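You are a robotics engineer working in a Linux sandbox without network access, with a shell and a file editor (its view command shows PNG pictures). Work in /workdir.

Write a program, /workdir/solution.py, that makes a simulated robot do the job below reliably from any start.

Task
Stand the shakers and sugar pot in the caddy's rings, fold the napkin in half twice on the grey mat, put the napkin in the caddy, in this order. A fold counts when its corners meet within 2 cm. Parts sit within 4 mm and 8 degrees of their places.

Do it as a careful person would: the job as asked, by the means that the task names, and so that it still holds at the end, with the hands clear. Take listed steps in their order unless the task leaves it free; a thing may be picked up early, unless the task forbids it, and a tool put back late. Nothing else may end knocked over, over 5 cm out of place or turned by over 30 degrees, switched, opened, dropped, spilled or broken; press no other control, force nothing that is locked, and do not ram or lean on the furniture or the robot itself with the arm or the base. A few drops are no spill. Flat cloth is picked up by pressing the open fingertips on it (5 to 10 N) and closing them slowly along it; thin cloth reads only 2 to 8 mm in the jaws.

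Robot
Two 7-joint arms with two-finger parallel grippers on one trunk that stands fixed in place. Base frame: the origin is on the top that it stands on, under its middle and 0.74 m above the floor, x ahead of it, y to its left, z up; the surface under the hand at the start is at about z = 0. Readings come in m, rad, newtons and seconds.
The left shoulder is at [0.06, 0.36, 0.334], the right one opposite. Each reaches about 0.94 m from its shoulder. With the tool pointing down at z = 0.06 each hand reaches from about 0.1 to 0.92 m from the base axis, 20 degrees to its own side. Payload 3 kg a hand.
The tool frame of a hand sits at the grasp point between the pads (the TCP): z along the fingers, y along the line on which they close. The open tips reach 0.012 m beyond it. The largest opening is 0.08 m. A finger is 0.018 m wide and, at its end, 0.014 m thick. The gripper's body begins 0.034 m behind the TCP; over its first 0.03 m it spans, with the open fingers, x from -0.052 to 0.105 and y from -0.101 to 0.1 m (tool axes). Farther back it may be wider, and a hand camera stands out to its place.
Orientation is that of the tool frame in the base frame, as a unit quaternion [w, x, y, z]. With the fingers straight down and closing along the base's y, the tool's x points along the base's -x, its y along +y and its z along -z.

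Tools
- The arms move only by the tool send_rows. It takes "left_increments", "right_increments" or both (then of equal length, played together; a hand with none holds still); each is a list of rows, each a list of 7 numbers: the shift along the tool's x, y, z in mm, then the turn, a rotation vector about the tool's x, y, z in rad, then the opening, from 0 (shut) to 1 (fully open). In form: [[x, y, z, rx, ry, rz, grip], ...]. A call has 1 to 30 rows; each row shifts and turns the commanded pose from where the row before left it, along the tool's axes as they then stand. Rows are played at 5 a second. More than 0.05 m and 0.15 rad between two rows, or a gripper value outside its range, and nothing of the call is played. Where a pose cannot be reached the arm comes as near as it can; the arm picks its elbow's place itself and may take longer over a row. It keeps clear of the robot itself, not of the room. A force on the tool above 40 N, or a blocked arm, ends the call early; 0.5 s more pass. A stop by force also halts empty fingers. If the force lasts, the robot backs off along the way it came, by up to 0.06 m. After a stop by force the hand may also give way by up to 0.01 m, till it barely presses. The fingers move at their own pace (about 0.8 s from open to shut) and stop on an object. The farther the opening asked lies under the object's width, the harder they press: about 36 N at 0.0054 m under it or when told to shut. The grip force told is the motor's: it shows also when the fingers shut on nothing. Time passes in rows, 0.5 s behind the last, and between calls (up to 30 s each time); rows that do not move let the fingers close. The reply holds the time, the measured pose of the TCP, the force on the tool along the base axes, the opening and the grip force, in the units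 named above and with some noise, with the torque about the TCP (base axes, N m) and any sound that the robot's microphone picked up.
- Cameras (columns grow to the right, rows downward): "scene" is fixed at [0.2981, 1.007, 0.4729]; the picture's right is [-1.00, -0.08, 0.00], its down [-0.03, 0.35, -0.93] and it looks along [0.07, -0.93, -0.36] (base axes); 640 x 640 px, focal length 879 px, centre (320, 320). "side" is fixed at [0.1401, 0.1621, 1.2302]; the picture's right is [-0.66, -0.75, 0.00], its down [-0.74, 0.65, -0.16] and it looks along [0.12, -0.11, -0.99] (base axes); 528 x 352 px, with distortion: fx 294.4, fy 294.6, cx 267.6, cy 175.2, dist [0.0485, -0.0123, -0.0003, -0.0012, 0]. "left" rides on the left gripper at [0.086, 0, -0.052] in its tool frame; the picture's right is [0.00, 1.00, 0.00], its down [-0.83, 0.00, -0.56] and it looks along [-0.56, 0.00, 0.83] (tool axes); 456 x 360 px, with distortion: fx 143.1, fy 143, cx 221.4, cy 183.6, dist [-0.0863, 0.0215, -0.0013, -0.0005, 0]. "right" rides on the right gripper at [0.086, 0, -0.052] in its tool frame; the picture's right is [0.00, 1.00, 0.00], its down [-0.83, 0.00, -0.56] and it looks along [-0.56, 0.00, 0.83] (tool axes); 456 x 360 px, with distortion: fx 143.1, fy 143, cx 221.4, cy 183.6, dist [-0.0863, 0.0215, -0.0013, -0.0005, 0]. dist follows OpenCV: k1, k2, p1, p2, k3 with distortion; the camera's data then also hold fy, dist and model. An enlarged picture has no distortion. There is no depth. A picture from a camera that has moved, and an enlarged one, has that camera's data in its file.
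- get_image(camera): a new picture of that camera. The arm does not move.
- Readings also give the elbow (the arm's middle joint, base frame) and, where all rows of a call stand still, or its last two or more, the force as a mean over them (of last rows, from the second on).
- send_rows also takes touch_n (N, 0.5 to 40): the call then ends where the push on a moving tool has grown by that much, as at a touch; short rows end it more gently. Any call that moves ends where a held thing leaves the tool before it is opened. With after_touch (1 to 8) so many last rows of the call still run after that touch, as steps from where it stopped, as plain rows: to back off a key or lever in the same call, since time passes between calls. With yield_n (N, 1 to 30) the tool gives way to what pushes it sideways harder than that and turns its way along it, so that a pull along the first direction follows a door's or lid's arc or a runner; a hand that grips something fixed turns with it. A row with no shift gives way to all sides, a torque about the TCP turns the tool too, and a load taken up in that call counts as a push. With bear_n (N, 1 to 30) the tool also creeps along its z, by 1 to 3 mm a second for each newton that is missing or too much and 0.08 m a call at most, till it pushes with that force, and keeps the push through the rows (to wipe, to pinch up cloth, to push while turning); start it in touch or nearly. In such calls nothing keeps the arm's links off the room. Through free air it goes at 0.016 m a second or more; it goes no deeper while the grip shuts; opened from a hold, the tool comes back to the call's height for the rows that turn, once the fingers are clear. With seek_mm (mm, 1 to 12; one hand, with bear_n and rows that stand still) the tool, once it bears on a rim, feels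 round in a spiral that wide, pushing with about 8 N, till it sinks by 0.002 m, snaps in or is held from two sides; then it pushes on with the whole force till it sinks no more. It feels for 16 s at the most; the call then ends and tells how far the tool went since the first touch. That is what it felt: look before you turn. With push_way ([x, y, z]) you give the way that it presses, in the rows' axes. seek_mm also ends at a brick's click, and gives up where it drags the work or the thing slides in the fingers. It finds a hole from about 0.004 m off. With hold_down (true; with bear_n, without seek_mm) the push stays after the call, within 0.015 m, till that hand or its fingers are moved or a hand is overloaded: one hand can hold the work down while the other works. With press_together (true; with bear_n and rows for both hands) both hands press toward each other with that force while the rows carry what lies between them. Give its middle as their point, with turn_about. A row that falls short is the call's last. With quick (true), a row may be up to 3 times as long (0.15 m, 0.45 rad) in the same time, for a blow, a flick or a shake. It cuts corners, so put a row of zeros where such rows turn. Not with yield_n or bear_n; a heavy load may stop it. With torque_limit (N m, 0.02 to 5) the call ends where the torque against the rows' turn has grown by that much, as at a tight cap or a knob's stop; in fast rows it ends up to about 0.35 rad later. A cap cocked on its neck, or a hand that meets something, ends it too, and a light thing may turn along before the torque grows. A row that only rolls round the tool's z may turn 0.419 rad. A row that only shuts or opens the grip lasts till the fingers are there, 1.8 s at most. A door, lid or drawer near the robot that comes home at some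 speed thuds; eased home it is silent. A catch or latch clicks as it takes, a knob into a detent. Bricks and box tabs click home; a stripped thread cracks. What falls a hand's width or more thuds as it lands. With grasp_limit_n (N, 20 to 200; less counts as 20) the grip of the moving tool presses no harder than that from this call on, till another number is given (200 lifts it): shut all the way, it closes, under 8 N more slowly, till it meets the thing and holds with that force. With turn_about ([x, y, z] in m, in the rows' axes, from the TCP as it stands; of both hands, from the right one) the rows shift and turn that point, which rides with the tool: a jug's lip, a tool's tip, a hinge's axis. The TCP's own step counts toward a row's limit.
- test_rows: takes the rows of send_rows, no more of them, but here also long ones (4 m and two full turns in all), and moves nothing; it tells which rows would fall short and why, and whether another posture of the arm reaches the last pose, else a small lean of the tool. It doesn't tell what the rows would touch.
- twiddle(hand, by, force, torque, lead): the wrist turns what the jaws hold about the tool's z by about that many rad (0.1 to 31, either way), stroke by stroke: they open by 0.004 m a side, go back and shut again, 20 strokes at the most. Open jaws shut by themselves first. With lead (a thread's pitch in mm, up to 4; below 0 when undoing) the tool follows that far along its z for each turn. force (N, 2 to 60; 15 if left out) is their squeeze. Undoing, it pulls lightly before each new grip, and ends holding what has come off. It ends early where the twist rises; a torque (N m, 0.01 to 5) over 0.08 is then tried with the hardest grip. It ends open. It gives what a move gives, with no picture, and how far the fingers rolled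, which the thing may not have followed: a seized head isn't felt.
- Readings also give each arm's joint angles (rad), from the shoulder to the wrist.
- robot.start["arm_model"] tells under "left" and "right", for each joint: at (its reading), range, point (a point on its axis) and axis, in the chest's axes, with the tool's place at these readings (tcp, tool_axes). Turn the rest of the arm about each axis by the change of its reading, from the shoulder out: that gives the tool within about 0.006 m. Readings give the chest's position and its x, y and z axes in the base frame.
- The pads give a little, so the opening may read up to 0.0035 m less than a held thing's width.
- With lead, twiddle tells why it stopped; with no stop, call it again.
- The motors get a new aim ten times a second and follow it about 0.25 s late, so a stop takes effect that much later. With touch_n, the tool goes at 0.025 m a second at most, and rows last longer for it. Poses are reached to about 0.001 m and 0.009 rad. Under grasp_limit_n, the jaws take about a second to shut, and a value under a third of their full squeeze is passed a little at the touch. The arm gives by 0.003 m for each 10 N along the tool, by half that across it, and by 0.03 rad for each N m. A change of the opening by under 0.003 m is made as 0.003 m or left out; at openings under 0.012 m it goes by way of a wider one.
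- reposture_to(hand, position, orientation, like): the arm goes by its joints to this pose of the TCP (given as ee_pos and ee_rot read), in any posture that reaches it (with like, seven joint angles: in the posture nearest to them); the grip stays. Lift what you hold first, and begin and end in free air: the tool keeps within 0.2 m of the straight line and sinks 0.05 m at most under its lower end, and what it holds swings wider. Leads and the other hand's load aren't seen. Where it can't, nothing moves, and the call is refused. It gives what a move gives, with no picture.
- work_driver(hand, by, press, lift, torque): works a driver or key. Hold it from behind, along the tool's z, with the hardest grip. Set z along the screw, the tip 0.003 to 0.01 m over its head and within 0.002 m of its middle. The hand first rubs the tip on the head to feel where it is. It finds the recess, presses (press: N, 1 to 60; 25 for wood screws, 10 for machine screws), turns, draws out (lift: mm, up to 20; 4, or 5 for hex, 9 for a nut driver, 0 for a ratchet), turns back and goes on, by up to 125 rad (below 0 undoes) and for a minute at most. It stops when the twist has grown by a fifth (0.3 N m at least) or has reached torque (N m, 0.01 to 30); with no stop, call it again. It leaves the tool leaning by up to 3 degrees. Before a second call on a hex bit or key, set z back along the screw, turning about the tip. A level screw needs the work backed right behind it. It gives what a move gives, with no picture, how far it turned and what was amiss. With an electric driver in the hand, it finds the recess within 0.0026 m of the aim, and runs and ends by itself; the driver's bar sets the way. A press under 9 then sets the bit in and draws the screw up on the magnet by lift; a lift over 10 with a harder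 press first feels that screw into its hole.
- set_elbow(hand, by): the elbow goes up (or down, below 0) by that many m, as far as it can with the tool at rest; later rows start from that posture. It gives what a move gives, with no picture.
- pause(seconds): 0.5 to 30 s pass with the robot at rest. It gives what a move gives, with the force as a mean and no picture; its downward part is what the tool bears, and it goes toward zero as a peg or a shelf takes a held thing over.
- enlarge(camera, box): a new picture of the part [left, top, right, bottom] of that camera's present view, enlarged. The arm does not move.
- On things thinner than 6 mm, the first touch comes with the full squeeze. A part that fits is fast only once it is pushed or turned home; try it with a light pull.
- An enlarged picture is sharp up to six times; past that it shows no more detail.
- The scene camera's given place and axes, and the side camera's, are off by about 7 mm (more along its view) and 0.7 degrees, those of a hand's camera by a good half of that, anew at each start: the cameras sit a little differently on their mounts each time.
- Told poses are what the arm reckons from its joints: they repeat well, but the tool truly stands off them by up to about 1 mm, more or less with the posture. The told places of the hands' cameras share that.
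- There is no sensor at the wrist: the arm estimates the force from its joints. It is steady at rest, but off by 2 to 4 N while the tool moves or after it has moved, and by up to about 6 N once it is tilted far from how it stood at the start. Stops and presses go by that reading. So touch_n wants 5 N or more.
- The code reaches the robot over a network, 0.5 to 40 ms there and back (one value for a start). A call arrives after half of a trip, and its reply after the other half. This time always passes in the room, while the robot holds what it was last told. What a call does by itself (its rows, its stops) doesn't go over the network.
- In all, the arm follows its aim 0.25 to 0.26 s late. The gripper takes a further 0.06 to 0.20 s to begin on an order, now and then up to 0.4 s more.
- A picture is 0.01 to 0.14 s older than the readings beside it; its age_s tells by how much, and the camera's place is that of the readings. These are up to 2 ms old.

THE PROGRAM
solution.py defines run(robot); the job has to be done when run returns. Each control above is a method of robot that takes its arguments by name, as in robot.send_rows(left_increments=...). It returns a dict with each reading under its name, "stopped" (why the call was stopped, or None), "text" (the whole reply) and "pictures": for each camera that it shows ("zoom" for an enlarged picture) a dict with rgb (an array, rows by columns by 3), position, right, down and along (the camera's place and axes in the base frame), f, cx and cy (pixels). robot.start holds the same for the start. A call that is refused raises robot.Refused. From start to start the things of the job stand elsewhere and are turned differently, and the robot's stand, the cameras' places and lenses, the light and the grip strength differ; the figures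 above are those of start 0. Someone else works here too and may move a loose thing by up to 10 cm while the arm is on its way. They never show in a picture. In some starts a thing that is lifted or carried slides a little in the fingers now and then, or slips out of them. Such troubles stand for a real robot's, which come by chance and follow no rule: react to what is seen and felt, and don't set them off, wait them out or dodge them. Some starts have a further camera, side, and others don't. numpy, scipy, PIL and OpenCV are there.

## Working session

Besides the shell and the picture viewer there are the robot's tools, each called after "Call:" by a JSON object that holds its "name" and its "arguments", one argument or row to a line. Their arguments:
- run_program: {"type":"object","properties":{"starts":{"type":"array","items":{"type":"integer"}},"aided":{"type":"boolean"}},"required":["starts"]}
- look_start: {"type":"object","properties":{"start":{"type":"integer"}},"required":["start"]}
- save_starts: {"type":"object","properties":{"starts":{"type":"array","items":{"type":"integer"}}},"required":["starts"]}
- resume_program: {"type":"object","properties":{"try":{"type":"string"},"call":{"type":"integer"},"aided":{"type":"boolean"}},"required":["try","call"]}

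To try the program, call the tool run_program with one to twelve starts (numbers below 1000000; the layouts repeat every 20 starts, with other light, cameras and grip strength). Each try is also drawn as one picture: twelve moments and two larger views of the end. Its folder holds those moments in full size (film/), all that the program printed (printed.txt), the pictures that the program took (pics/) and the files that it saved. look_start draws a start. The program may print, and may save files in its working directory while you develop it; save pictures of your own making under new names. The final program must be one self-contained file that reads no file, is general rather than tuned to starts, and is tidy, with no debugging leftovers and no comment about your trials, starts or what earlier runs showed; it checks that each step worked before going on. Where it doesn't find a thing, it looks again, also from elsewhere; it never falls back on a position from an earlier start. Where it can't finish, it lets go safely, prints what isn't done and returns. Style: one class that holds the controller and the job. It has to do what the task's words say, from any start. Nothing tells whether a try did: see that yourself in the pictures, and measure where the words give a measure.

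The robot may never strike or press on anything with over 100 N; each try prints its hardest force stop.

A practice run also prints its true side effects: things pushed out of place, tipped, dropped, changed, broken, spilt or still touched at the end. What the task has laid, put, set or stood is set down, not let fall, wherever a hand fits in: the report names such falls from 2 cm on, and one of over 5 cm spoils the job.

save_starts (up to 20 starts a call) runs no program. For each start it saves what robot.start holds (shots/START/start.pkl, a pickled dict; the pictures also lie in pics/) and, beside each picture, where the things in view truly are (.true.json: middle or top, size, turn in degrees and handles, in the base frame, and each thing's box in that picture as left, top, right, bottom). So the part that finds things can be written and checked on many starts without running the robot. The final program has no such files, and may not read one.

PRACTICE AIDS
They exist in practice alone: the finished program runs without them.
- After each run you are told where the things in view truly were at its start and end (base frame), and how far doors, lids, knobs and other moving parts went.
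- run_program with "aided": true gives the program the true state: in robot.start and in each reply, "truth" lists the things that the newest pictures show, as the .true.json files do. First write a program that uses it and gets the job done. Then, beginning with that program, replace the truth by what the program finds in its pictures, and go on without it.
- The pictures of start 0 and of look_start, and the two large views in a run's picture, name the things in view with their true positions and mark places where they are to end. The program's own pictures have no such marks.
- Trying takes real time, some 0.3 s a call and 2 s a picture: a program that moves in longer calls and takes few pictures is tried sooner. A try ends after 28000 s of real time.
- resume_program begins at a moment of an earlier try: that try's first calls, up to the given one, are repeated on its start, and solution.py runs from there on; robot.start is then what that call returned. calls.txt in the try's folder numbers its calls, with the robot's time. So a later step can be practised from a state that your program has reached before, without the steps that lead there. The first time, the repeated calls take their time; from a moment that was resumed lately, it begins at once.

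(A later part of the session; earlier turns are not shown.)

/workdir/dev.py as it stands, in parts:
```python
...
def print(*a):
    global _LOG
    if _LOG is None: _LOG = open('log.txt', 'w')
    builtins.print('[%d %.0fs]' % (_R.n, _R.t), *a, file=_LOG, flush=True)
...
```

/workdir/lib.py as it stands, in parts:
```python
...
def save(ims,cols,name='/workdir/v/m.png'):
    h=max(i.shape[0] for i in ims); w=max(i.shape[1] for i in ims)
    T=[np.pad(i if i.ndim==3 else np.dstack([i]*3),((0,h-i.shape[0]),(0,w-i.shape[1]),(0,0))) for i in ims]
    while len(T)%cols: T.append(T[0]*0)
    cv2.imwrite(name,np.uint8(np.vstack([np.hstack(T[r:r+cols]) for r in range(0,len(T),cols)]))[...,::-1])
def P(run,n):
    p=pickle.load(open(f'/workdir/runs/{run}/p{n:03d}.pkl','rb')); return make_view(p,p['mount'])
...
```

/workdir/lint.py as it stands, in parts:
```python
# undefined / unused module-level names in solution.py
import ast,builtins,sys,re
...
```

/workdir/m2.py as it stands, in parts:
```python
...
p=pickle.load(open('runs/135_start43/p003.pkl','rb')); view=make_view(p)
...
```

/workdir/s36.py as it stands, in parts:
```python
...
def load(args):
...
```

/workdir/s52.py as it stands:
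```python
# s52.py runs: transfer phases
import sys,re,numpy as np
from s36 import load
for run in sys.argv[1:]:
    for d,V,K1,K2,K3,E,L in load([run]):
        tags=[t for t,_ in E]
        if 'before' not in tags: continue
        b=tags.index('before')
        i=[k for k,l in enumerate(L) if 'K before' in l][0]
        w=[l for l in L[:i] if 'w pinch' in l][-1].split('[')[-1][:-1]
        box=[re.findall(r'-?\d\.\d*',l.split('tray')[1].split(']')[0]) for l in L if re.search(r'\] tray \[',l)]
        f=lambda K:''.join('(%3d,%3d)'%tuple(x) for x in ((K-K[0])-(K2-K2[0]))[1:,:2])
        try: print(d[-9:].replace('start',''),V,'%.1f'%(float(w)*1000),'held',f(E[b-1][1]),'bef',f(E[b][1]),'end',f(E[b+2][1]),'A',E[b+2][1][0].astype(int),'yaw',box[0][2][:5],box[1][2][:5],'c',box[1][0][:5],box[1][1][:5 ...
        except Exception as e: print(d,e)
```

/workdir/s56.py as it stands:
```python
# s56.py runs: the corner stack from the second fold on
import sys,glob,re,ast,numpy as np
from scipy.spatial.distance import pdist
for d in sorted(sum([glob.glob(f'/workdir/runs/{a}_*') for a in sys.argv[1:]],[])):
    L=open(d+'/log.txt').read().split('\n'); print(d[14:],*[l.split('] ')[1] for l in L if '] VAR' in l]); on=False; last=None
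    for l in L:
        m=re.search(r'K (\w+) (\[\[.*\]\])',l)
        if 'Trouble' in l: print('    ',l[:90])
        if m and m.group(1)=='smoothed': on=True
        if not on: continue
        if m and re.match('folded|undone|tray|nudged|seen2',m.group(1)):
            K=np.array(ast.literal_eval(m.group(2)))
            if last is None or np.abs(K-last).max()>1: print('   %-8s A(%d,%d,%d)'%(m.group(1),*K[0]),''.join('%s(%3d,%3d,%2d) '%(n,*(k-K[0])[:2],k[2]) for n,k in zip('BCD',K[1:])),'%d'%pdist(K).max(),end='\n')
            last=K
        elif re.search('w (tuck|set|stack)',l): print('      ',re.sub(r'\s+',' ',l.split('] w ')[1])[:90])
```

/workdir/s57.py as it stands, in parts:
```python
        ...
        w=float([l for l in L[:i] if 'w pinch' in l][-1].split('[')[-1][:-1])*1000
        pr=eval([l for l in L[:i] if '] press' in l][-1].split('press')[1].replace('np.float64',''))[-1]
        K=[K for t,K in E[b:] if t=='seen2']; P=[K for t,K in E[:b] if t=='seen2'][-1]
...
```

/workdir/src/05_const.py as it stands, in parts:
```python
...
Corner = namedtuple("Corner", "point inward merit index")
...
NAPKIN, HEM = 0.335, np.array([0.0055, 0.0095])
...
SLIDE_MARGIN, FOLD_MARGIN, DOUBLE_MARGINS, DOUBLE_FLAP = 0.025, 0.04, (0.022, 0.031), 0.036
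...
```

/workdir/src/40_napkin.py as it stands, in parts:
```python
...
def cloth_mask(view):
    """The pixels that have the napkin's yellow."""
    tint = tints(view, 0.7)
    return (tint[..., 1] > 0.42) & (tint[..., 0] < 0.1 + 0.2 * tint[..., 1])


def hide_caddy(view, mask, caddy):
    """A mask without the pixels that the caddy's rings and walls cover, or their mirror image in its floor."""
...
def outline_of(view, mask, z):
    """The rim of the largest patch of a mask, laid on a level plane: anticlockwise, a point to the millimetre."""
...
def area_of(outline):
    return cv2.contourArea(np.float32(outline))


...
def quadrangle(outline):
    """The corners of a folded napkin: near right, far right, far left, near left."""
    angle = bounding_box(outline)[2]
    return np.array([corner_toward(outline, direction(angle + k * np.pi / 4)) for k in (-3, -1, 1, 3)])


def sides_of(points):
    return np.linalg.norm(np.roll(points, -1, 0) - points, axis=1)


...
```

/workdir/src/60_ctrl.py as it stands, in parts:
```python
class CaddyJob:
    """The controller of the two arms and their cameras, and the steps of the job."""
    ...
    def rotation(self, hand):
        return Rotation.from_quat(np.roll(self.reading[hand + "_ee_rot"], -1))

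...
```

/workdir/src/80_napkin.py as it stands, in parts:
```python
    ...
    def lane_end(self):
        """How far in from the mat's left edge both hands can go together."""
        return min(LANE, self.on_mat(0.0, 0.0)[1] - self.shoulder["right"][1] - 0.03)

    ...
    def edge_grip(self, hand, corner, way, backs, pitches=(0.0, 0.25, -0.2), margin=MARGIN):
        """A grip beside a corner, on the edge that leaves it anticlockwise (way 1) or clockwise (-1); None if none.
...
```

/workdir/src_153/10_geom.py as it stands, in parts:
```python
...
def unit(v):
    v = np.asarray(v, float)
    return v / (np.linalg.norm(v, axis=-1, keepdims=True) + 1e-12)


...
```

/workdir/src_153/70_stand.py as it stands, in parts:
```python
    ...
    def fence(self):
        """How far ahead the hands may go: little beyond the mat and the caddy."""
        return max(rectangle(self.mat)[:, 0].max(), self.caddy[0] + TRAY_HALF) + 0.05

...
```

```bash
cd /workdir && python3 s56.py 154 | cut -c1-120 | awk '/start30[0-46-8]|start311/{p=1} /start30[59]|start333/{p=0} p'; python3 s52.py 154 | cut -c1-200 | head -20; cat rv.py sn.py
```

```text
154_start300 VAR 0
   seen2    A(415,-291,1) B(  3,  9, 2) C( -4,  4, 6) D( 11,  4,13)  16
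   seen2    A(516,30,8) B(  1, 14, 7) C( -5,  8,11) D( 14,  6,11)  19
       stack [[516.0, 30.0], [511.0, 39.0]] [528. 37.]
       set [-10. 0.]
   tray1    A(516,30,9) B(  1, 14, 7) C( -5,  8,11) D(  6,  7,14)  14
       stack [[516.0, 31.0]] [520. 38.]
154_start301 VAR 1
   seen2    A(422,-303,2) B(  1,  9, 2) C( -3,  2, 8) D(  7,  4, 5)  10
   seen2    A(511,43,8) B(  0, 10, 7) C(  0, -3,11) D( 15, -3, 8)  19
       stack [[512.0, 41.0]] [526. 41.]
       set [-7. 7.]
   tray1    A(511,43,7) B(  0, 10, 7) C(  0, -3,10) D( 10,  1,10)  13
       stack [[512.0, 41.0]] [520. 46.]
154_start302 VAR 0
   seen2    A(416,-304,1) B(  3,  8, 2) C(-14,  4, 5) D(  7,  1, 9)  21
   seen2    A(518,38,9) B(  4, 15, 7) C(-12,  7, 8) D( 10, 10,16)  23
       stack [[505.0, 44.0], [518.0, 38.0]] [525. 51.]
       set [-12. -5.]
   tray1    A(518,38,6) B(  3, 14, 7) C(-18,  5, 7) D( -3,  6,12)  22
       stack [[499.0, 43.0], [517.0, 38.0]] [512. 45.]
       set far
   tray2    A(518,38,6) B(  3, 14, 7) C(-18,  5, 6) D(  9,  4,12)  27
       stack [[500.0, 43.0], [518.0, 38.0]] [524. 44.]
       set far
   tray3    A(518,38,6) B(  4, 14, 7) C( -8,  1, 8) D( 22,  1,11)  30
       stack [[510.0, 39.0]] [536. 41.]
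       set [-19. 5.]
   tray4    A(518,38,7) B(  3, 15, 7) C( -9,  1, 8) D(  1,  7,14)  18
       stack [[509.0, 39.0], [509.0, 39.0]] [517. 47.]
154_start303 VAR 1
     [40 75s] Trouble: stopped in row 11 (left hand): the force on the tool passed its limit at
   seen2    A(419,-299,2) B(  2,  8, 3) C(  0,  1, 6) D( 11,  3, 4)  11
   seen2    A(511,38,7) B( -1, 11, 8) C(  1,  1,14) D( 17,  4,10)  19
       stack [[513.0, 39.0]] [528. 43.]
       set [-8. 3.]
   tray1    A(511,38,8) B( -1, 11, 8) C(  0,  1,12) D(  9,  7,11)  11
       stack [[513.0, 38.0], [513.0, 39.0]] [521. 45.]
154_start304 VAR 0
   seen2    A(419,-297,1) B(  4,  6, 2) C( -4, -3, 2) D(  8, -1,10)  14
   seen2    A(505,48,9) B( -1, 13, 7) C(-14, 10,11) D( -3,  9,13)  17
       stack [[494.0, 59.0], [509.0, 49.0]] [505. 58.]
       set far
   tray1    A(506,48,9) B( -1, 13, 7) C(-16, 11,12) D(  5,  6,12)  21
       stack [[509.0, 49.0], [493.0, 60.0]] [515. 55.]
       set far
   tray2    A(506,48,8) B(  1, 11, 7) C(-11,  8,11) D( 17,  3,11)  28
       stack [[498.0, 57.0], [509.0, 49.0]] [525. 52.]
       set [-20. 4.]
   tray3    A(506,48,8) B(  1, 11, 7) C(-11,  8,10) D( -2, 10,14)  13
       stack [[498.0, 57.0], [509.0, 50.0]] [508. 58.]
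154_start306 VAR 0
   seen2    A(424,-302,1) B(  1,  9, 2) C( -5,  2, 7) D(  7,  6,13)  15
   seen2    A(510,37,16) B(  0, 13, 7) C(-14, 14,11) D(  1, 17,17)  20
       stack [[497.0, 50.0], [512.0, 36.0]] [511. 54.]
       set [ -7. -14.]
   tray1    A(510,35,14) B( -1, 14, 6) C(-15, 14,12) D( -5,  9,17)  20
       stack [[496.0, 49.0], [512.0, 34.0]] [506. 44.]
       set far
   tray2    A(510,34,13) B( -1, 15, 6) C(-14, 14,11) D(  8,  7,16)  23
       stack [[497.0, 48.0], [512.0, 34.0]] [517. 42.]
       set far
   tray3    A(511,33,11) B(  0, 15, 7) C(-11, 13,12) D( 20,  4,17)  32
       stack [[512.0, 33.0], [501.0, 46.0]] [529. 38.]
       set [-21. -1.]
   tray4    A(511,34,13) B(  0, 14, 7) C(-25, 18, 6) D( -4,  8, 9)  31
       stack [[487.0, 51.0], [512.0, 34.0]] [508. 41.]
       set [-13. -5.]
   tray5    A(510,34,13) B(  0, 14, 6) C(-28, 15,10) D(-13,  6,15)  31
       stack [[483.0, 48.0], [499.0, 39.0], [512.0, 34.0]] [498. 39.]
       set [-7. -2.]
   seen2    A(510,34,13) B(  0, 14, 6) C(-28, 15, 8) D(-19,  8, 7)  32
154_start307 VAR 1
   seen2    A(422,-296,1) B(  3,  8, 2) C( -2,  1, 4) D( 11,  2,10)  14
   seen2    A(509,32,10) B(  1, 16, 7) C( -5,  9,10) D( 13,  9,15)  18
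       stack [[510.0, 34.0], [505.0, 43.0]] [520. 44.]
       set [-9. -3.]
   tray1    A(509,31,9) B(  1, 17, 7) C( -5, 10, 9) D(  4,  9,14)  17
       stack [[510.0, 33.0], [505.0, 43.0]] [512. 42.]
154_start308 VAR 0
   seen2    A(418,-295,1) B(  2, 11, 2) C( -8,  5, 8) D(  3,  6,11)  13
   seen2    A(513,33,8) B(  0, 17, 7) C( -9,  7,10) D( 10,  6,11)  19
       stack [[503.0, 41.0], [512.0, 34.0], [503.0, 41.0]] [521. 40.]
       set [-11. 1.]
   tray1    A(513,33,8) B( -1, 17, 7) C(-10,  7,10) D( -1,  8,12)  17
       stack [[512.0, 34.0], [503.0, 41.0]] [510. 42.]
154_start311 VAR 1
   seen2    A(423,-295,1) B(  2,  8, 2) C(  0,  0, 6) D( 14,  7,13)  19
   seen2    A(494,50,7) B(  0, 13, 7) C( -1,  2, 8) D( 17,  8,17)  21
       stack [[497.0, 50.0]] [513. 58.]
       set [-10. -1.]
   tray1    A(494,50,7) B(  0, 12, 7) C( -3,  2, 8) D(  9,  7,17)  15
       stack [[493.0, 51.0]] [505. 58.]
_300 0 3.2 held (  0,  0)(  2,  1)(  5, -2) bef (  1,  0)(  2,  1)(  4, -3) end ( -2,  5)( -1,  4)(  3,  2) A [516  30   8] yaw 0.028 0.233 c 0.579 0.130
_301 1 3.0 held (  0,  0)(  3, -2)(  5, -3) bef (  2,  0)(  3, -2)(  6, -5) end ( -1,  1)(  3, -5)(  8, -7) A [511  43   8] yaw 0.124 0.198 c 0.578 0.139
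_302 0 3.3 held (  1,  0)(  2, -2)(  4, -1) bef (  1,  0)(  2, -1)(  4, -2) end (  1,  7)(  2,  3)(  3,  9) A [518  38   9] yaw 0.023 0.190 c 0.575 0.137
_303 1 3.5 held (  0,  0)(  2, -1)(  4, -2) bef (  1, -1)(  4, -2)(  6, -4) end ( -3,  3)(  1,  0)(  6,  1) A [511  38   7] yaw 0.043 0.198 c 0.578 0.135
_304 0 3.8 held (  0,  0)(  0, -1)(  1, -4) bef (  1, -1)(  0,  0)(  0, -4) end ( -5,  7)(-10, 13)(-11, 10) A [505  48   9] yaw 0.085 0.002 c 0.580 0.138
_305 1 3.2 held ( -1,  0)(  0,  3)(-34,-20) bef ( -6,  1)( -6,  4)(  0,-51) end ( -7, 18)( -9, 25)(-10, -2) A [520  33   6] yaw 0.297 0.108 c 0.587 0.119
_306 0 4.2 held (  0, -1)(  0, -1)(  3, -2) bef (  2,  0)(  2,  1)(  4, -3) end ( -1,  4)( -9, 12)( -6, 11) A [510  37  16] yaw 0.128 0.118 c 0.575 0.134
_307 1 3.8 held (  0,  0)(  0,  0)(  3,  1) bef (  2, -1)(  1,  0)(  4, -1) end ( -2,  8)( -3,  8)(  2,  7) A [509  32  10] yaw 0.088 0.145 c 0.578 0.130
_308 0 3.5 held (  0,  0)(  1, -1)(  7, -2) bef (  2, -1)(  2,  0)(  7, -3) end ( -2,  6)( -1,  2)(  7,  0) A [513  33   8] yaw 0.088 0.176 c 0.575 0.129
_309 1 6.2 held ( -1, -1)( -7,-18)(  4,-11) bef (  2, -2)( 65,-32)( 79,-47) end (  0,  0)( 15,-13)( 18, -7) A [544 -38   9] yaw -0.12 -0.16 c 0.542 0.125
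_311 1 3.2 held (  0, -1)(  2,  0)(  4, -3) bef (  2, -1)(  2,  0)(  6, -5) end ( -2,  5)( -1,  2)(  3,  1) A [494  50   7] yaw 0.095 0.045 c 0.577 0.136
from lib import *
import re
# rv.py cols size tag[:k] runs... : raw picture logged just before the k-th (default last) line 'K tag'
cols,size=int(sys.argv[1]),int(sys.argv[2]); ims=[]
for run in sorted(sum([glob.glob('/workdir/runs/'+a) for a in sys.argv[4:]],[]),key=lambda d:(d[:17],int(d.split('start')[1]))):
    run=run.split('/')[-1]; L=open(f'/workdir/runs/{run}/log.txt').read().split('\n')
    for spec in sys.argv[3].split(','):
        tag,k,back=(spec.split(':')+['-1','1'][len(spec.split(':'))-1:])
        idx=[i for i,l in enumerate(L) if 'K '+tag in l]
        if not idx: ims.append(np.zeros((9,9,3),np.uint8)); continue
        n=[int(re.match(r'\[(\d+)',l).group(1)) for l in L[:idx[int(k)]] if '   pic ' in l][-int(back)]
        v=P(run,n); im=np.uint8(v['rgb']).copy()
        m=cloth_mask(v); ys,xs=np.nonzero(largest_blob(m))
        for t in v['picture'].get('truth') or []:
            if t['name']=='napkin':
                for j,p in enumerate(project(v,np.array(t['own_corners']))): cv2.circle(im,tuple(np.int32(np.clip(p,-999,9999))),max(2,im.shape[0]//150),[(255,0,255),(255,0,0),(0,0,255),(0,160,0)][j],-1)
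        if len(xs): im=im[max(0,ys.min()-12):ys.max()+12,max(0,xs.min()-12):xs.max()+12]
        s=size/max(im.shape[:2]); im=cv2.resize(im,None,fx=s,fy=s,interpolation=cv2.INTER_AREA)
        cv2.putText(im,run[9:]+':%d'%n,(3,12),0,.45,(255,255,255)); ims.append(im)
save(ims,cols)
from lib import *
import re
# sn.py cols size pattern runs : raw pictures whose log line matches
cols,size=int(sys.argv[1]),int(sys.argv[2]); ims=[]
for run in sorted(sum([glob.glob('/workdir/runs/'+a) for a in sys.argv[4:]],[]),key=lambda d:(d[:17],int(d.split('start')[1]))):
    for l in open(run+'/log.txt'):
        if '   pic ' in l and re.search(sys.argv[3],l):
            n=int(re.match(r'\[(\d+)',l).group(1)); im=pickle.load(open(run+'/p%03d.pkl'%n,'rb'))['rgb']
            im=cv2.resize(np.uint8(im),None,fx=size/im.shape[1],fy=size/im.shape[1],interpolation=cv2.INTER_AREA); cv2.putText(im,run.split('start')[1]+':%d'%n,(3,14),0,.5,(255,0,0)); ims.append(im)
save(ims,cols)
```

```bash
cd /workdir && python3 - <<'EOF'
from lib import *
ims=[]
for run,ns in (('154_start305',(53,63,64,110,139)),('154_start309',(81,84,90,105))):
    for n in ns:
        im=pickle.load(open('runs/%s/p%03d.pkl'%(run,n),'rb'))['rgb']; s=400/max(im.shape[:2])
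        im=cv2.resize(np.uint8(im),None,fx=s,fy=s,interpolation=cv2.INTER_AREA); cv2.putText(im,run[9:]+':%d'%n,(3,14),0,.5,(255,0,0)); ims.append(im)
save(ims,5)
EOF
grep -n "def save" -A8 lib.py; grep -E "w free" runs/15[0-4]_*/log.txt | sed 's/np.float64//g;s/array//g' | grep -E "\[\]|, 0.0\)|\(0\.[0-4]" | cut -c1-170
```

```text
8:def save(ims,cols,name='/workdir/v/m.png'):
9-    h=max(i.shape[0] for i in ims); w=max(i.shape[1] for i in ims)
10-    T=[np.pad(i if i.ndim==3 else np.dstack([i]*3),((0,h-i.shape[0]),(0,w-i.shape[1]),(0,0))) for i in ims]
11-    while len(T)%cols: T.append(T[0]*0)
12-    cv2.imwrite(name,np.uint8(np.vstack([np.hstack(T[r:r+cols]) for r in range(0,len(T),cols)]))[...,::-1])
13-def P(run,n):
14-    p=pickle.load(open(f'/workdir/runs/{run}/p{n:03d}.pkl','rb')); return make_view(p,p['mount'])
15-def pics(run,tag=''):
16-    import re
runs/154_start305/log.txt:[64 120s] w free right [ 588. -261.] [(([ 568., -272.]), 0.0)]
runs/154_start305/log.txt:[110 219s] w free right [ 588. -261.] [(([ 570., -272.]), 0.0)]
```

View /workdir/v/m.png

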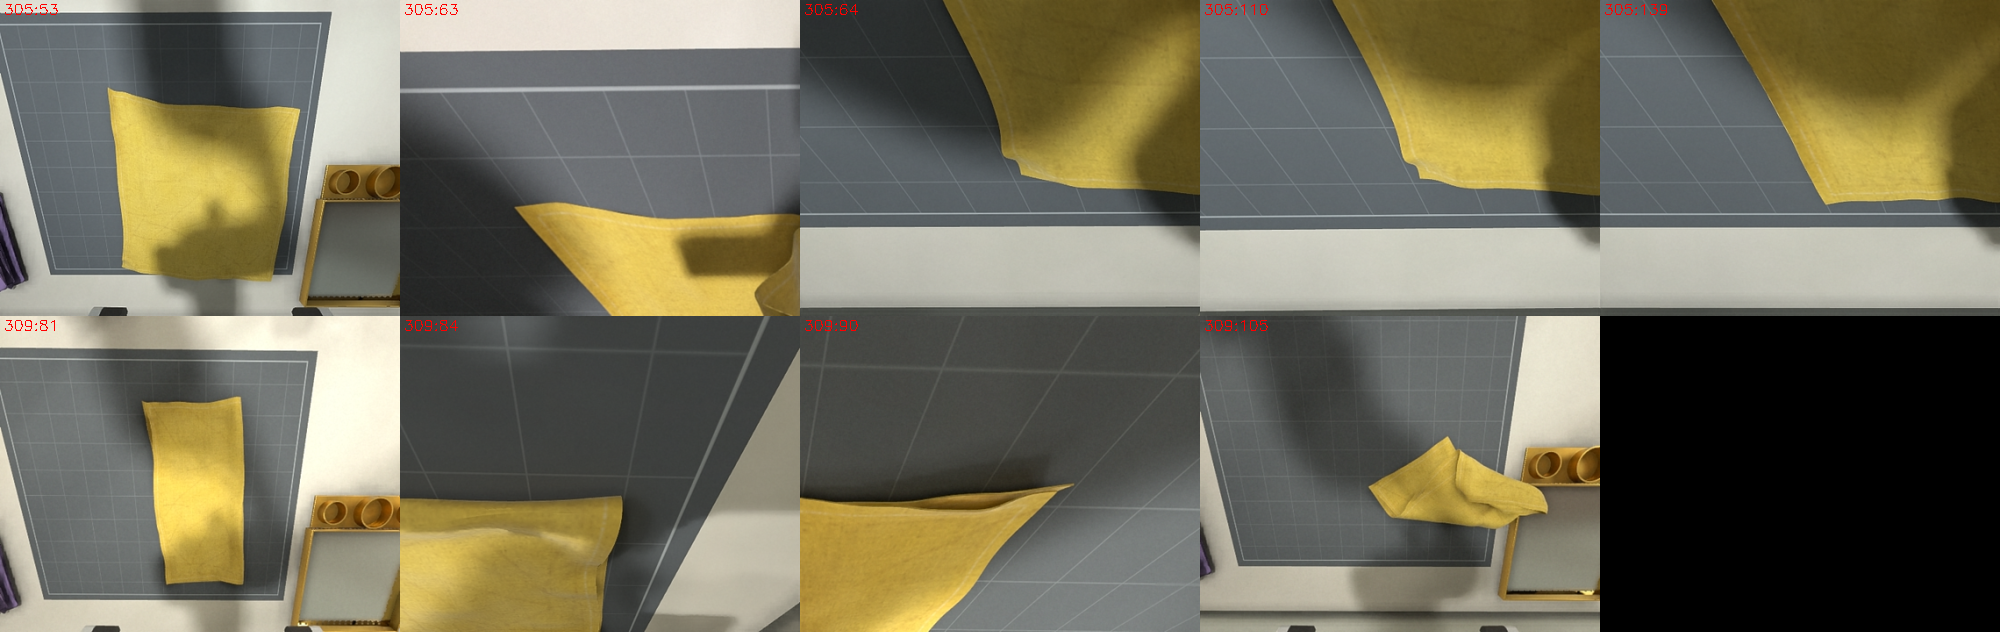

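```bash
cd /workdir && python3 - <<'EOF'
import glob,re,ast,numpy as np
for d in sorted(glob.glob('runs/1[1-5][0-9]_*')):
    r=int(d[5:8])
    if r not in (111,119,120,121,123,124,148,150,151,152,153,154): continue
    try: L=open(d+'/log.txt').read().split('\n')
    except: continue
    out=[]
    for i,l in enumerate(L):
        if 'K let' in l:
            top=float(re.search(r'top (\S+)',l).group(1))
            w=[x for x in L[:i] if 'w pinch' in x][-1].split('w pinch')[1]
            a=[x for x in L[:i] if 'aim left' in x][-1].split('aim left')[1].split()
            out.append('%s %.3f %s side %s'%(d[5:],top,w,a[1][:7]))
    for o in out:
        if float(o.split()[1])>0.033: print(o)
    n=globals().get('n',0)+len(out)
print(n)
EOF
python3 - <<'EOF'
import sys; sys.path.insert(0,'/workdir')
from lib import *
for run,n in (('154_start305',178),('154_start309',105),('154_start309',126),('154_start300',None),('154_start302',None),('154_start311',None)):
    L=open('/workdir/runs/%s/log.txt'%run).read().split('\n')
    print(run,[l[:120] for l in L if '] tray ' in l][:2])
EOF
grep -h "] shape 2" runs/1[45]*/log.txt | wc -l; cat src/70_stand.py | sed -n 1,60p
```

```text
150_start89 0.045  [0.0106, 0.0036] side -0.0089
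150_start93 0.034  [0.0067, 0.0022] side -0.0019
150_start96 0.034  [0.0076, 0.0034] side -0.0099
150_start97 0.043  [0.0027, 0.0076] side -0.0044
152_start155 0.045  [0.0067, 0.0032] side -0.0069
152_start156 0.035  [0.0081, 0.0035] side -0.0104
153_start165 0.040  [0.0033, 0.0033] side -0.0114
153_start166 0.035  [0.0096, 0.0037] side -0.0084
153_start168 0.047  [0.0097, 0.0029] side -0.0119
153_start173 0.034  [0.0026, 0.0041] side -0.0099
154_start301 0.036  [0.0106, 0.004] side -0.0059
154_start305 0.040  [0.0022, 0.0096] side -0.0034
154_start306 0.036  [0.0084, 0.0034] side -0.0069
154_start309 0.064  [0.0099, 0.003] side -0.0079
57
154_start305 ['[178 368s] tray [ 0.5074 -0.2108  0.2972  0.2058  0.1826] 0.44918684173462176 0.27813244528676623', '[198 410s] tray [0.5876 0.1196 0.1084 0.1756 0.1758] 0.09826801198934901 0.23828680039639905']
154_start309 ['[105 216s] tray [ 0.4549 -0.1298 -0.1205  0.1467  0.2648] 0.389548700686108 0.23400487594711344', '[126 253s] tray [ 0.5428  0.1255 -0.1618  0.1463  0.21  ] 0.10714404245974338 0.1920687155561227']
154_start309 ['[105 216s] tray [ 0.4549 -0.1298 -0.1205  0.1467  0.2648] 0.389548700686108 0.23400487594711344', '[126 253s] tray [ 0.5428  0.1255 -0.1618  0.1463  0.21  ] 0.10714404245974338 0.1920687155561227']
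154_start300 ['[105 214s] tray [ 0.4952 -0.205   0.0281  0.1749  0.1734] 0.41459386624865013 0.2556775305909139', '[125 256s] tray [0.579  0.1303 0.2333 0.1739 0.1668] 0.09830007506077118 0.2266805180188699']
154_start302 ['[107 215s] tray [ 0.4892 -0.2195  0.0232  0.1792  0.1749] 0.4295866688526351 0.2607677467042259', '[127 256s] tray [0.5757 0.1377 0.1906 0.1794 0.1744] 0.10131928561493277 0.24425599943801973']
154_start311 ['[104 215s] tray [ 0.4998 -0.2043  0.095   0.1759  0.1755] 0.4188004140713432 0.2551831815502853', '[124 256s] tray [0.5776 0.1369 0.045  0.1752 0.1691] 0.09937969391085415 0.24276145597927848']
70

    # ------------------------------------------------------------ the shakers and the pot

    def locate_caddy(self):
        for centre in ((0.42, 0.1), (0.42, 0.28), (0.42, -0.08)):
            view = self.look_from_above("right", np.array(centre), 0.36)
            rough = find_caddy(view)
            if rough is None:
                continue
            caddy, match = fit_caddy(self.look("right", in_frame(rough, (-0.03, 0.0)), 0.17, CADDY_TOP), rough, 0.01, 0.05)
            if match > 0.58:
                self.caddy = caddy
                return
        raise RuntimeError("the caddy wasn't found")

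    def ring_place(self, ring):
        return in_frame(self.caddy, RINGS[ring][1])

    def seated(self, ring):
        return Thing(RINGS[ring][0], self.ring_place(ring), None, CADDY_FLOOR)

    def fence(self):
        """How far ahead the hands may go: little beyond the mat and the caddy."""
        return max(rectangle(self.mat)[:, 0].max(), self.caddy[0] + TRAY_HALF) + 0.05

    def survey(self):
        """Find the shakers and the pot that aren't in the rings yet."""
        wanted = [kind for ring, (kind, _, _) in enumerate(RINGS) if ring not in self.filled]
        views = []
        for hand, centre, shift in SURVEY_POSES:
            self.park(OTHER[hand])
            views.append(self.look_from_above(hand, np.array(centre), 0.25, shift, pitch=0.45, top=THING_TOP))
            if len(views) > 1:
                self.loose = find_things(views, wanted, [self.ring_place(ring) for ring in self.filled])
                if len(self.loose) == len(wanted):
                    return
        if not self.loose:
            raise RuntimeError(f"the {wanted[0]} wasn't found")

    def posts(self, taken):
        """What a hand must keep clear of: the robot's own parts, the caddy and the things but for one."""
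        posts = [(0.0, 0.0, 0.08, 0.0, 0.14)]
        posts += [(*self.ring_place(ring), bore + RING_WALL, 0.0, CADDY_TOP) for ring, (_, _, bore) in enumerate(RINGS)]
        rim = rectangle((*self.caddy, *[2 * TRAY_HALF - 0.01] * 2))
        posts += [(*point, 0.007, 0.0, CADDY_TOP) for a, b in zip(rim, np.roll(rim, 1, 0))
                  for point in np.linspace(a, b, 14, endpoint=False)]
        for x, y, z in self.shoulder.values():
            posts += [(x, y, 0.075, 0.0, z), (x, y, 0.13, z - 0.07, z + 0.1)]
        for thing in self.loose + [self.seated(ring) for ring in self.filled]:
            radius = THINGS[thing.kind]["radius"]
            if thing is not taken and thing.yaw is None:
                posts.append((*thing.place, radius, 0.0, THING_TOP + thing.floor))
            elif thing is not taken:
                posts += [(*thing.place + k * direction(thing.yaw), radius, 0.0, 2 * radius) for k in (-0.035, 0.0, 0.01)]
        return posts

    def hand_yaws(self, hand, position, pitch, opening, posts, yaws=None):
        """Those of some yaws with which a hand can go to a place along its fingers, as (merit, yaw)."""
        points, fence, options = hand_points(opening), self.fence(), []
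        for yaw in np.arange(24) * np.pi / 12 if yaws is None else yaws:
```

```bash
cd /workdir && grep -vE "pic |KEEP|tcp|press|w aim|>> |Trouble: stopped" runs/154_start309/log.txt | sed 's/np.float64//g' | cut -c1-170 | sed -n '62,120p'; python3 - <<'EOF'
import sys; sys.path.insert(0,'/workdir')
from lib import *
import re
for d in sorted(glob.glob('/workdir/runs/15[0-4]_*')):
    run=d.split('/')[-1]; L=open(d+'/log.txt').read().split('\n')
    i=[k for k,l in enumerate(L) if 'K seen2' in l]
    if not i: continue
    n=int(re.match(r'\[(\d+)',L[i[0]]).group(1)); v=P(run,n); p=v['picture']
    o=outline_of(v,hide_caddy(v,cloth_mask(v),p['caddy']),0.008); c=quadrangle(o); e=sides_of(c)-NAPKIN/2
    print(run[:3]+run[9:],(e*1000).round().astype(int),round(area_of(o)/area_of(c),2),round(area_of(o)/NAPKIN**2,3),end=' | ')
EOF
```

```text
[164 338s] K seen2 [[608, -4, 9], [608, 4, 6], [599, 147, 20], [547, 173, 28]] open 0.22 top 0.056 gaps [9, 59, 188, 144, 152, 181]
[164 338s] tray [0.5707 0.1239 0.1111 0.1493 0.2118] 0.10175535575758096 0.20006884729158486
[168 346s] aim4 [[-93.0, 101.0], [-8.0, 13.0], [32.0, 5.0], [8.0, 4.0]]
[168 346s] Trouble: the napkin isn't where it was
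[173 357s] K seen2 [[608, -4, 9], [608, 4, 6], [599, 147, 20], [547, 173, 28]] open 0.22 top 0.056 gaps [9, 59, 188, 144, 152, 181]
[173 357s] tray [0.5703 0.1255 0.0904 0.1507 0.2109] 0.10238525945205511 0.20184248175837488
[177 365s] aim4 [[-23.0, 28.0], [4.0, 27.0], [41.0, 4.0], [6.0, -1.0]]
[177 365s] Trouble: the napkin isn't where it was
[181 374s] K seen2 [[608, -4, 9], [608, 4, 6], [599, 147, 20], [547, 173, 28]] open 0.22 top 0.056 gaps [9, 59, 188, 144, 152, 181]
[181 374s] tray [0.5703 0.1255 0.1178 0.149  0.2127] 0.10222552462335838 0.20063287838622768
[185 382s] aim4 [[-92.0, 98.0], [-9.0, 17.0], [37.0, 3.0], [8.0, 4.0]]
[185 382s] Trouble: the napkin isn't where it was
[189 391s] K seen2 [[608, -4, 9], [608, 4, 6], [599, 147, 20], [547, 173, 28]] open 0.22 top 0.056 gaps [9, 59, 188, 144, 152, 181]
[189 391s] tray [0.5716 0.1244 0.0816 0.1513 0.2093] 0.10214259996903734 0.20009001106433894
[193 399s] aim4 [[-95.0, 102.0], [9.0, 30.0], [32.0, 7.0], [7.0, 4.0]]
[193 399s] Trouble: the napkin isn't where it was
[197 408s] K seen2 [[608, -4, 9], [608, 4, 6], [599, 147, 20], [547, 173, 28]] open 0.22 top 0.056 gaps [9, 59, 188, 144, 152, 181]
[197 408s] tray [0.5706 0.125  0.1116 0.1497 0.2131] 0.10198331853607125 0.2015272996104319
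[201 416s] aim4 [[-94.0, 102.0], [-9.0, 7.0], [35.0, 2.0], [3.0, 9.0]]
[201 416s] Trouble: the napkin isn't where it was
[206 426s] K seen2 [[608, -4, 9], [608, 4, 6], [599, 147, 20], [547, 173, 28]] open 0.22 top 0.056 gaps [9, 59, 188, 144, 152, 181]
[206 426s] tray [0.5717 0.1259 0.0726 0.1528 0.2124] 0.10237238504872065 0.20448940745006192
[210 434s] aim4 [[-25.0, 28.0], [6.0, 28.0], [40.0, 4.0], [4.0, 5.0]]
[210 434s] Trouble: the napkin isn't where it was
[214 443s] K seen2 [[608, -4, 9], [608, 4, 6], [599, 147, 20], [547, 173, 28]] open 0.22 top 0.056 gaps [9, 59, 188, 144, 152, 181]
[214 443s] tray [0.5726 0.1248 0.0464 0.1534 0.2064] 0.10151607122502534 0.20101958353733884
[218 451s] aim4 [[-92.0, 100.0], [-8.0, 27.0], [-0.0, 37.0], [7.0, -16.0]]
[219 454s] STOP [([1.0, -0.0, 1.0], [0.594, 0.192, 0.018], 0.059, [-0.02, 0.64, 0.28, 2.12, -0.44, 0.44, 0.41])]
[221 458s] Trouble: an arm fell short of its aim
[221 458s] w pinch [0.0075]
[222 458s] K held [[627, -14, 8], [626, -5, 6], [606, 146, 10], [540, 150, 20]] open 0.19 top 0.063 gaps [9, 67, 186, 152, 161, 178]
[224 464s] K before [[605, -213, 8], [605, -206, 6], [612, -75, 46], [542, -80, 56]] open 0.16 top 0.101 gaps [7, 71, 155, 137, 143, 149]
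[227 471s] K laid [[646, 27, 8], [644, 35, 6], [613, 176, 12], [547, 169, 19]] open 0.19 top 0.065 gaps [8, 67, 173, 144, 153, 166]
[233 485s] K seen2 [[655, 49, 8], [653, 56, 6], [623, 231, 39], [551, 221, 36]] open 0.24 top 0.045 gaps [8, 73, 203, 181, 187, 196]
[233 485s] tray [ 0.5679  0.1395 -0.0059  0.2022  0.1739] 0.10599547204928748 0.1773311495452728
[237 493s] aim4 [[-3.0, -1.0], [-9.0, 7.0], [8.0, -0.0], [-28.0, 3.0]]
[238 499s] Trouble: an arm fell short of its aim
[239 500s] STOP [([4.0, -1.0, -2.0], [0.613, 0.178, 0.021], 0.0109, [-0.03, 0.67, 0.32, 2.05, -0.44, 0.48, 0.8])]
[240 501s] Trouble: an arm fell short of its aim
[241 502s] Trouble: an arm fell short of its aim
[241 502s] w pinch [0.011]
[242 502s] K held [[633, 78, 10], [632, 82, 9], [628, 193, 16], [565, 179, 24]] open 0.15 top 0.054 gaps [4, 65, 123, 111, 115, 119]
[244 507s] K before [[611, -154, 10], [609, -150, 7], [616, -51, 55], [549, -56, 59]] open 0.14 top 0.09 gaps [5, 67, 126, 110, 113, 123]
[247 515s] K laid [[586, 89, 12], [583, 96, 5], [612, 200, 22], [544, 198, 23]] open 0.15 top 0.056 gaps [10, 68, 117, 109, 114, 111]
[253 528s] K seen2 [[657, 103, 10], [647, 109, 6], [611, 222, 37], [542, 210, 16]] open 0.18 top 0.059 gaps [12, 73, 157, 123, 130, 146]
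[253 528s] tray [ 0.5889  0.1797 -0.2827  0.1694  0.1084] 0.10184822362729627 0.1267117143783378
[257 537s] aim4 [[2.0, 6.0], [-2.0, 4.0], [-13.0, 31.0], [1.0, 4.0]]
[259 544s] Trouble: an arm fell short of its aim
[259 544s] w pinch [0.0091]
[260 544s] K held [[640, 75, 13], [632, 80, 8], [604, 160, 32], [538, 185, 27]] open 0.17 top 0.062 gaps [11, 71, 151, 88, 94, 142]
[262 548s] K before [[642, -113, 7], [631, -109, 2], [585, -61, 69], [514, -40, 65]] open 0.13 top 0.097 gaps [13, 74, 158, 94, 99, 150]
[265 556s] K laid [[634, 116, 12], [623, 117, 6], [583, 188, 32], [515, 213, 33]] open 0.17 top 0.061 gaps [13, 72, 155, 86, 90, 147]
[271 570s] K seen2 [[652, 115, 11], [640, 116, 6], [588, 211, 29], [517, 218, 24]] open 0.19 top 0.058 gaps [13, 72, 170, 111, 117, 161]
[271 570s] tray [ 0.562   0.1777 -0.1268  0.1924  0.0987] 0.10573265380492865 0.12972637219501856
[276 580s] aim4 [[-15.0, 4.0], [-1.0, -0.0], [-0.0, -12.0], [-21.0, 4.0]]
[277 582s] STOP [([2.0, -1.0, 1.0], [0.6, 0.201, 0.018], 0.0675, [-0.17, 0.67, 0.41, 2.1, -0.56, 0.47, 0.52])]
[278 583s] STOP [([2.0, -1.0, 0.0], [0.603, 0.199, 0.017], 0.0542, [-0.14, 0.68, 0.39, 2.09, -0.56, 0.49, 0.55])]
[279 584s] STOP [([0.0, -1.0, 1.0], [0.602, 0.196, 0.018], 0.0454, [-0.14, 0.68, 0.4, 2.09, -0.55, 0.48, 0.54])]
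[280 585s] w pinch [0.0062]
15088 [ 2  6  0 -4] 1.01 0.254 | 15089 [  4   6   4 -12] 1.05 0.263 | 15090 [-1  5  1 -4] 1.02 0.255 | 15091 [ 6  2  0 -4] 1.01 0.256 | 15092 [-1  6  1 -2] 1.0 0.252 | 15093 [ 6 11 -1  0] 0.98 0.255 | 15094 [-1  6  6 -2] 0.99 0.255 | 15095 [ 0  3  0 -2] 1.01 0.252 | 15096 [-1  2 -3 -3] 1.02 0.251 | 15097 [ 1  6  9 -8] 1.0 0.258 | 15098 [-2  6  0 -5] 1.03 0.256 | 15099 [ 18   9   4 -10] 1.02 0.269 | 152150 [ 0  4  3 -5] 1.02 0.256 | 152151 [ 3  2  0 -1] 1.01 0.255 | 152152 [ 4  4  5 -6] 1.01 0.257 | 152154 [ 1  5 -2 -1] 1.0 0.253 | 152155 [ 18   7   6 -10] 1.01 0.268 | 152156 [ 1  5  3 -3] 1.0 0.255 | 152157 [7 5 5 2] 0.98 0.258 | 152158 [ 0  4 -1 -3] 1.02 0.254 | 152159 [13  4  6  4] 0.97 0.261 | 152160 [ 2  5  0 -1] 0.99 0.252 | 152161 [ 15   7   9 -14] 1.03 0.269 | 153162 [  7   5   7 -21] 1.06 0.262 | 153163 [-2  2  0  2] 1.0 0.251 | 153164 [  3   4   5 -14] 1.06 0.263 | 153165 [  9   6   0 -20] 1.07 0.262 | 153166 [ 2  6  3 -7] 1.03 0.261 | 153167 [ 14   5 -13  -1] 1.04 0.263 | 153168 [ 16   9  13 -15] 1.04 0.277 | 153169 [0 7 1 5] 0.97 0.252 | 153171 [ 5  5 -1 12] 0.96 0.255 | 153173 [  6   3  16 -11] 1.04 0.269 | 153193 [-6 -5  0  5] 1.01 0.248 | 154300 [ 3  6 -1 -1] 1.0 0.256 | 154301 [-1  5  3 -8] 1.02 0.254 | 154302 [ 8  4  2 -8] 1.02 0.261 | 154303 [ 1  5 -1  1] 1.0 0.254 | 154304 [ 1  4  4 -2] 1.01 0.257 | 154305 [ 48 -51  -8  15] 1.15 0.278 | 154306 [-1  7  3 -8] 1.02 0.255 | 154307 [-1  4 -2 -2] 1.01 0.251 | 154308 [ 4  5  4 -2] 0.99 0.256 | 154309 [-106   59  -75   95] 1.53 0.234 | 154311 [-1 10 -2  1] 1.0 0.255 | 
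```

```bash
cd /workdir && python3 - <<'EOF'
import sys; sys.path.insert(0,'/workdir')
from lib import *
st=pickle.load(open('runs/154_start333/state.pkl','rb'))
j=CaddyJob.__new__(CaddyJob); j.__dict__.update(st); print(j.mat,j.caddy,j.fence(),j.lane_end())
for dx in (0,-0.01):
  for y in (-0.058,-0.066,-0.07,-0.074,-0.078,-0.082):
    a=Corner(np.array([0.266+dx,y-0.005]),unit([1.,-1.]),1,0); b=Corner(np.array([0.602+dx,y]),unit([-1.,-1.]),1,0)
    for way in (-1,):
        g=[j.edge_grip('left',a,way,(1,),(-0.0,0.0,0.25),FOLD_MARGIN), j.edge_grip('right',b,-way,(-1,),(0.0,0.25,-0.2),FOLD_MARGIN)]
        print(dx,y,[None if x is None else (x.place.round(3).tolist(),round(x.gap,3),x.rotation.apply([0,0,1]).round(2).tolist()) for x in g])
EOF
grep -h "K seen0" runs/15[0-3]_start{93,153,173,193,313}/log.txt 2>/dev/null | awk '{print}' | cut -c1-150 | grep -E "open 0.9[3-9]"; grep -h Trouble runs/15[0-3]_start{93,153,173,193}/log.txt 2>/dev/null | cut -c1-120 | sort | uniq -c | head
```

```text
[52 105s] K seen0 [[276, -387, 15], [280, -87, 1], [618, -77, 1], [609, -390, 13]] open 0.94 top 0.016 gaps [300, 313, 333, 338, 462, 447]
[52 105s] K seen0 [[278, -415, 6], [293, -94, 1], [630, -96, 1], [597, -402, 26]] open 0.95 top 0.026 gaps [321, 309, 320, 337, 475, 433]
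[56 113s] K seen0 [[278, -415, 6], [293, -94, 1], [630, -96, 1], [597, -402, 26]] open 0.95 top 0.026 gaps [321, 309, 320, 337, 475, 433]
[59 120s] K seen0 [[278, -415, 6], [293, -94, 1], [630, -96, 1], [597, -402, 26]] open 0.95 top 0.026 gaps [321, 309, 320, 337, 475, 433]
[62 126s] K seen0 [[278, -415, 6], [293, -94, 1], [630, -96, 1], [597, -402, 26]] open 0.95 top 0.026 gaps [321, 309, 320, 337, 475, 433]
[65 131s] K seen0 [[278, -415, 6], [293, -94, 1], [630, -96, 1], [597, -402, 26]] open 0.95 top 0.026 gaps [321, 309, 320, 337, 475, 433]
[68 136s] K seen0 [[278, -415, 6], [293, -94, 1], [630, -96, 1], [597, -402, 26]] open 0.95 top 0.026 gaps [321, 309, 320, 337, 475, 433]
[71 142s] K seen0 [[278, -415, 6], [293, -94, 1], [630, -96, 1], [597, -402, 26]] open 0.95 top 0.026 gaps [321, 309, 320, 337, 475, 433]
[74 148s] K seen0 [[278, -415, 6], [293, -94, 1], [630, -96, 1], [597, -402, 26]] open 0.95 top 0.026 gaps [321, 309, 320, 337, 475, 433]
[77 154s] K seen0 [[278, -415, 6], [293, -94, 1], [630, -96, 1], [597, -402, 26]] open 0.95 top 0.026 gaps [321, 309, 320, 337, 475, 433]
[80 159s] K seen0 [[278, -415, 6], [293, -94, 1], [630, -96, 1], [597, -402, 26]] open 0.95 top 0.026 gaps [321, 309, 320, 337, 475, 433]
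[83 165s] K seen0 [[278, -415, 6], [293, -94, 1], [630, -96, 1], [597, -402, 26]] open 0.95 top 0.026 gaps [321, 309, 320, 337, 475, 433]
[86 171s] K seen0 [[278, -415, 6], [293, -94, 1], [630, -96, 1], [597, -402, 26]] open 0.95 top 0.026 gaps [321, 309, 320, 337, 475, 433]
[89 178s] K seen0 [[278, -415, 6], [293, -94, 1], [630, -96, 1], [597, -402, 26]] open 0.95 top 0.026 gaps [321, 309, 320, 337, 475, 433]
[53 111s] K seen0 [[260, -404, 13], [271, -81, 1], [606, -76, 1], [596, -394, 11]] open 0.96 top 0.014 gaps [323, 318, 336, 335, 477, 451]
[53 111s] K seen0 [[262, -411, 12], [266, -90, 1], [602, -80, 1], [596, -392, 14]] open 0.95 top 0.015 gaps [321, 312, 335, 336, 475, 448]
[53 111s] K seen0 [[262, -400, 15], [265, -88, 1], [602, -76, 1], [597, -389, 14]] open 0.95 top 0.015 gaps [312, 313, 335, 337, 470, 448]
      1 [110 229s] Trouble: the napkin isn't where it was
      1 [132 274s] Trouble: the napkin isn't where it was
      1 [52 105s] Trouble: no corner of the napkin can be reached
      1 [56 113s] Trouble: no corner of the napkin can be reached
      1 [59 120s] Trouble: no corner of the napkin can be reached
      1 [62 126s] Trouble: no corner of the napkin can be reached
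      1 [65 131s] Trouble: no corner of the napkin can be reached
      1 [68 131s] Trouble: an arm fell short of its aim
      1 [68 136s] Trouble: no corner of the napkin can be reached
      1 [71 142s] Trouble: no corner of the napkin can be reachedTraceback (most recent call last):
  File "<stdin>", line 4, in <module>
NameError: name 'CaddyJob' is not defined
```

```bash
cd /workdir && cat src/[0-8]*.py > /tmp/full.py && python3 - <<'EOF'
import sys,pickle; sys.path.insert(0,'/tmp')
import full; from full import *
sys.modules['solution']=full
class U(pickle.Unpickler):
    def find_class(s,m,n):
        try: return super().find_class(m,n)
        except Exception: return getattr(full,n)
st=U(open('/workdir/runs/154_start333/state.pkl','rb')).load()
j=CaddyJob.__new__(CaddyJob); j.__dict__.update(st); print(j.mat,j.caddy,j.fence(),j.lane_end())
for dx in (0,-0.01,0.01):
  for y in (-0.058,-0.066,-0.07,-0.074,-0.078,-0.082):
    a=Corner(np.array([0.266+dx,y-0.005]),unit(np.array([1.,-1.])),1,0); b=Corner(np.array([0.602+dx,y]),unit(np.array([-1.,-1.])),1,0)
    for way in (-1,):
        g=[j.edge_grip('left',a,way,(1,),(-0.0,0.0,0.25),FOLD_MARGIN), j.edge_grip('right',b,-way,(-1,),(0.0,0.25,-0.2),FOLD_MARGIN)]
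        print(dx,y,[None if x is None else (x.place.round(3).tolist(),round(x.gap,3),x.rotation.apply([0,0,1]).round(2).tolist()) for x in g])
EOF
```

```text
[ 0.35018508 -0.33421004 -0.0023907   0.44973176  0.53912088] [ 0.52475811  0.07532863 -0.00420311] 0.6902581085403925 0.2654496231031742
0 -0.058 [([0.306, -0.098], 0.056, [0.0, 0.0, -1.0]), None]
0 -0.066 [([0.306, -0.106], 0.056, [0.0, 0.0, -1.0]), None]
0 -0.07 [([0.306, -0.11], 0.056, [0.0, 0.0, -1.0]), None]
0 -0.074 [([0.306, -0.114], 0.056, [0.0, 0.0, -1.0]), ([0.562, -0.109], 0.043, [0.0, 0.0, -1.0])]
0 -0.078 [([0.306, -0.118], 0.056, [0.0, 0.0, -1.0]), ([0.562, -0.113], 0.043, [0.0, 0.0, -1.0])]
0 -0.082 [([0.306, -0.122], 0.056, [0.0, 0.0, -1.0]), ([0.562, -0.117], 0.049, [0.0, 0.0, -1.0])]
-0.01 -0.058 [([0.296, -0.098], 0.056, [0.0, 0.0, -1.0]), None]
-0.01 -0.066 [([0.296, -0.106], 0.056, [0.0, 0.0, -1.0]), None]
-0.01 -0.07 [([0.296, -0.11], 0.056, [0.0, 0.0, -1.0]), None]
-0.01 -0.074 [([0.296, -0.114], 0.056, [0.0, 0.0, -1.0]), ([0.552, -0.109], 0.043, [0.0, 0.0, -1.0])]
-0.01 -0.078 [([0.296, -0.118], 0.056, [0.0, 0.0, -1.0]), ([0.552, -0.113], 0.043, [0.0, 0.0, -1.0])]
-0.01 -0.082 [([0.296, -0.122], 0.056, [0.0, 0.0, -1.0]), ([0.552, -0.117], 0.049, [0.0, 0.0, -1.0])]
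0.01 -0.058 [([0.316, -0.098], 0.056, [0.0, 0.0, -1.0]), None]
0.01 -0.066 [([0.316, -0.106], 0.056, [0.0, 0.0, -1.0]), None]
0.01 -0.07 [([0.316, -0.11], 0.056, [0.0, 0.0, -1.0]), None]
0.01 -0.074 [([0.316, -0.114], 0.056, [0.0, 0.0, -1.0]), ([0.572, -0.109], 0.043, [0.0, 0.0, -1.0])]
0.01 -0.078 [([0.316, -0.118], 0.056, [0.0, 0.0, -1.0]), ([0.572, -0.113], 0.049, [0.0, 0.0, -1.0])]
0.01 -0.082 [([0.316, -0.122], 0.056, [0.0, 0.0, -1.0]), ([0.572, -0.117], 0.049, [0.0, 0.0, -1.0])]
```

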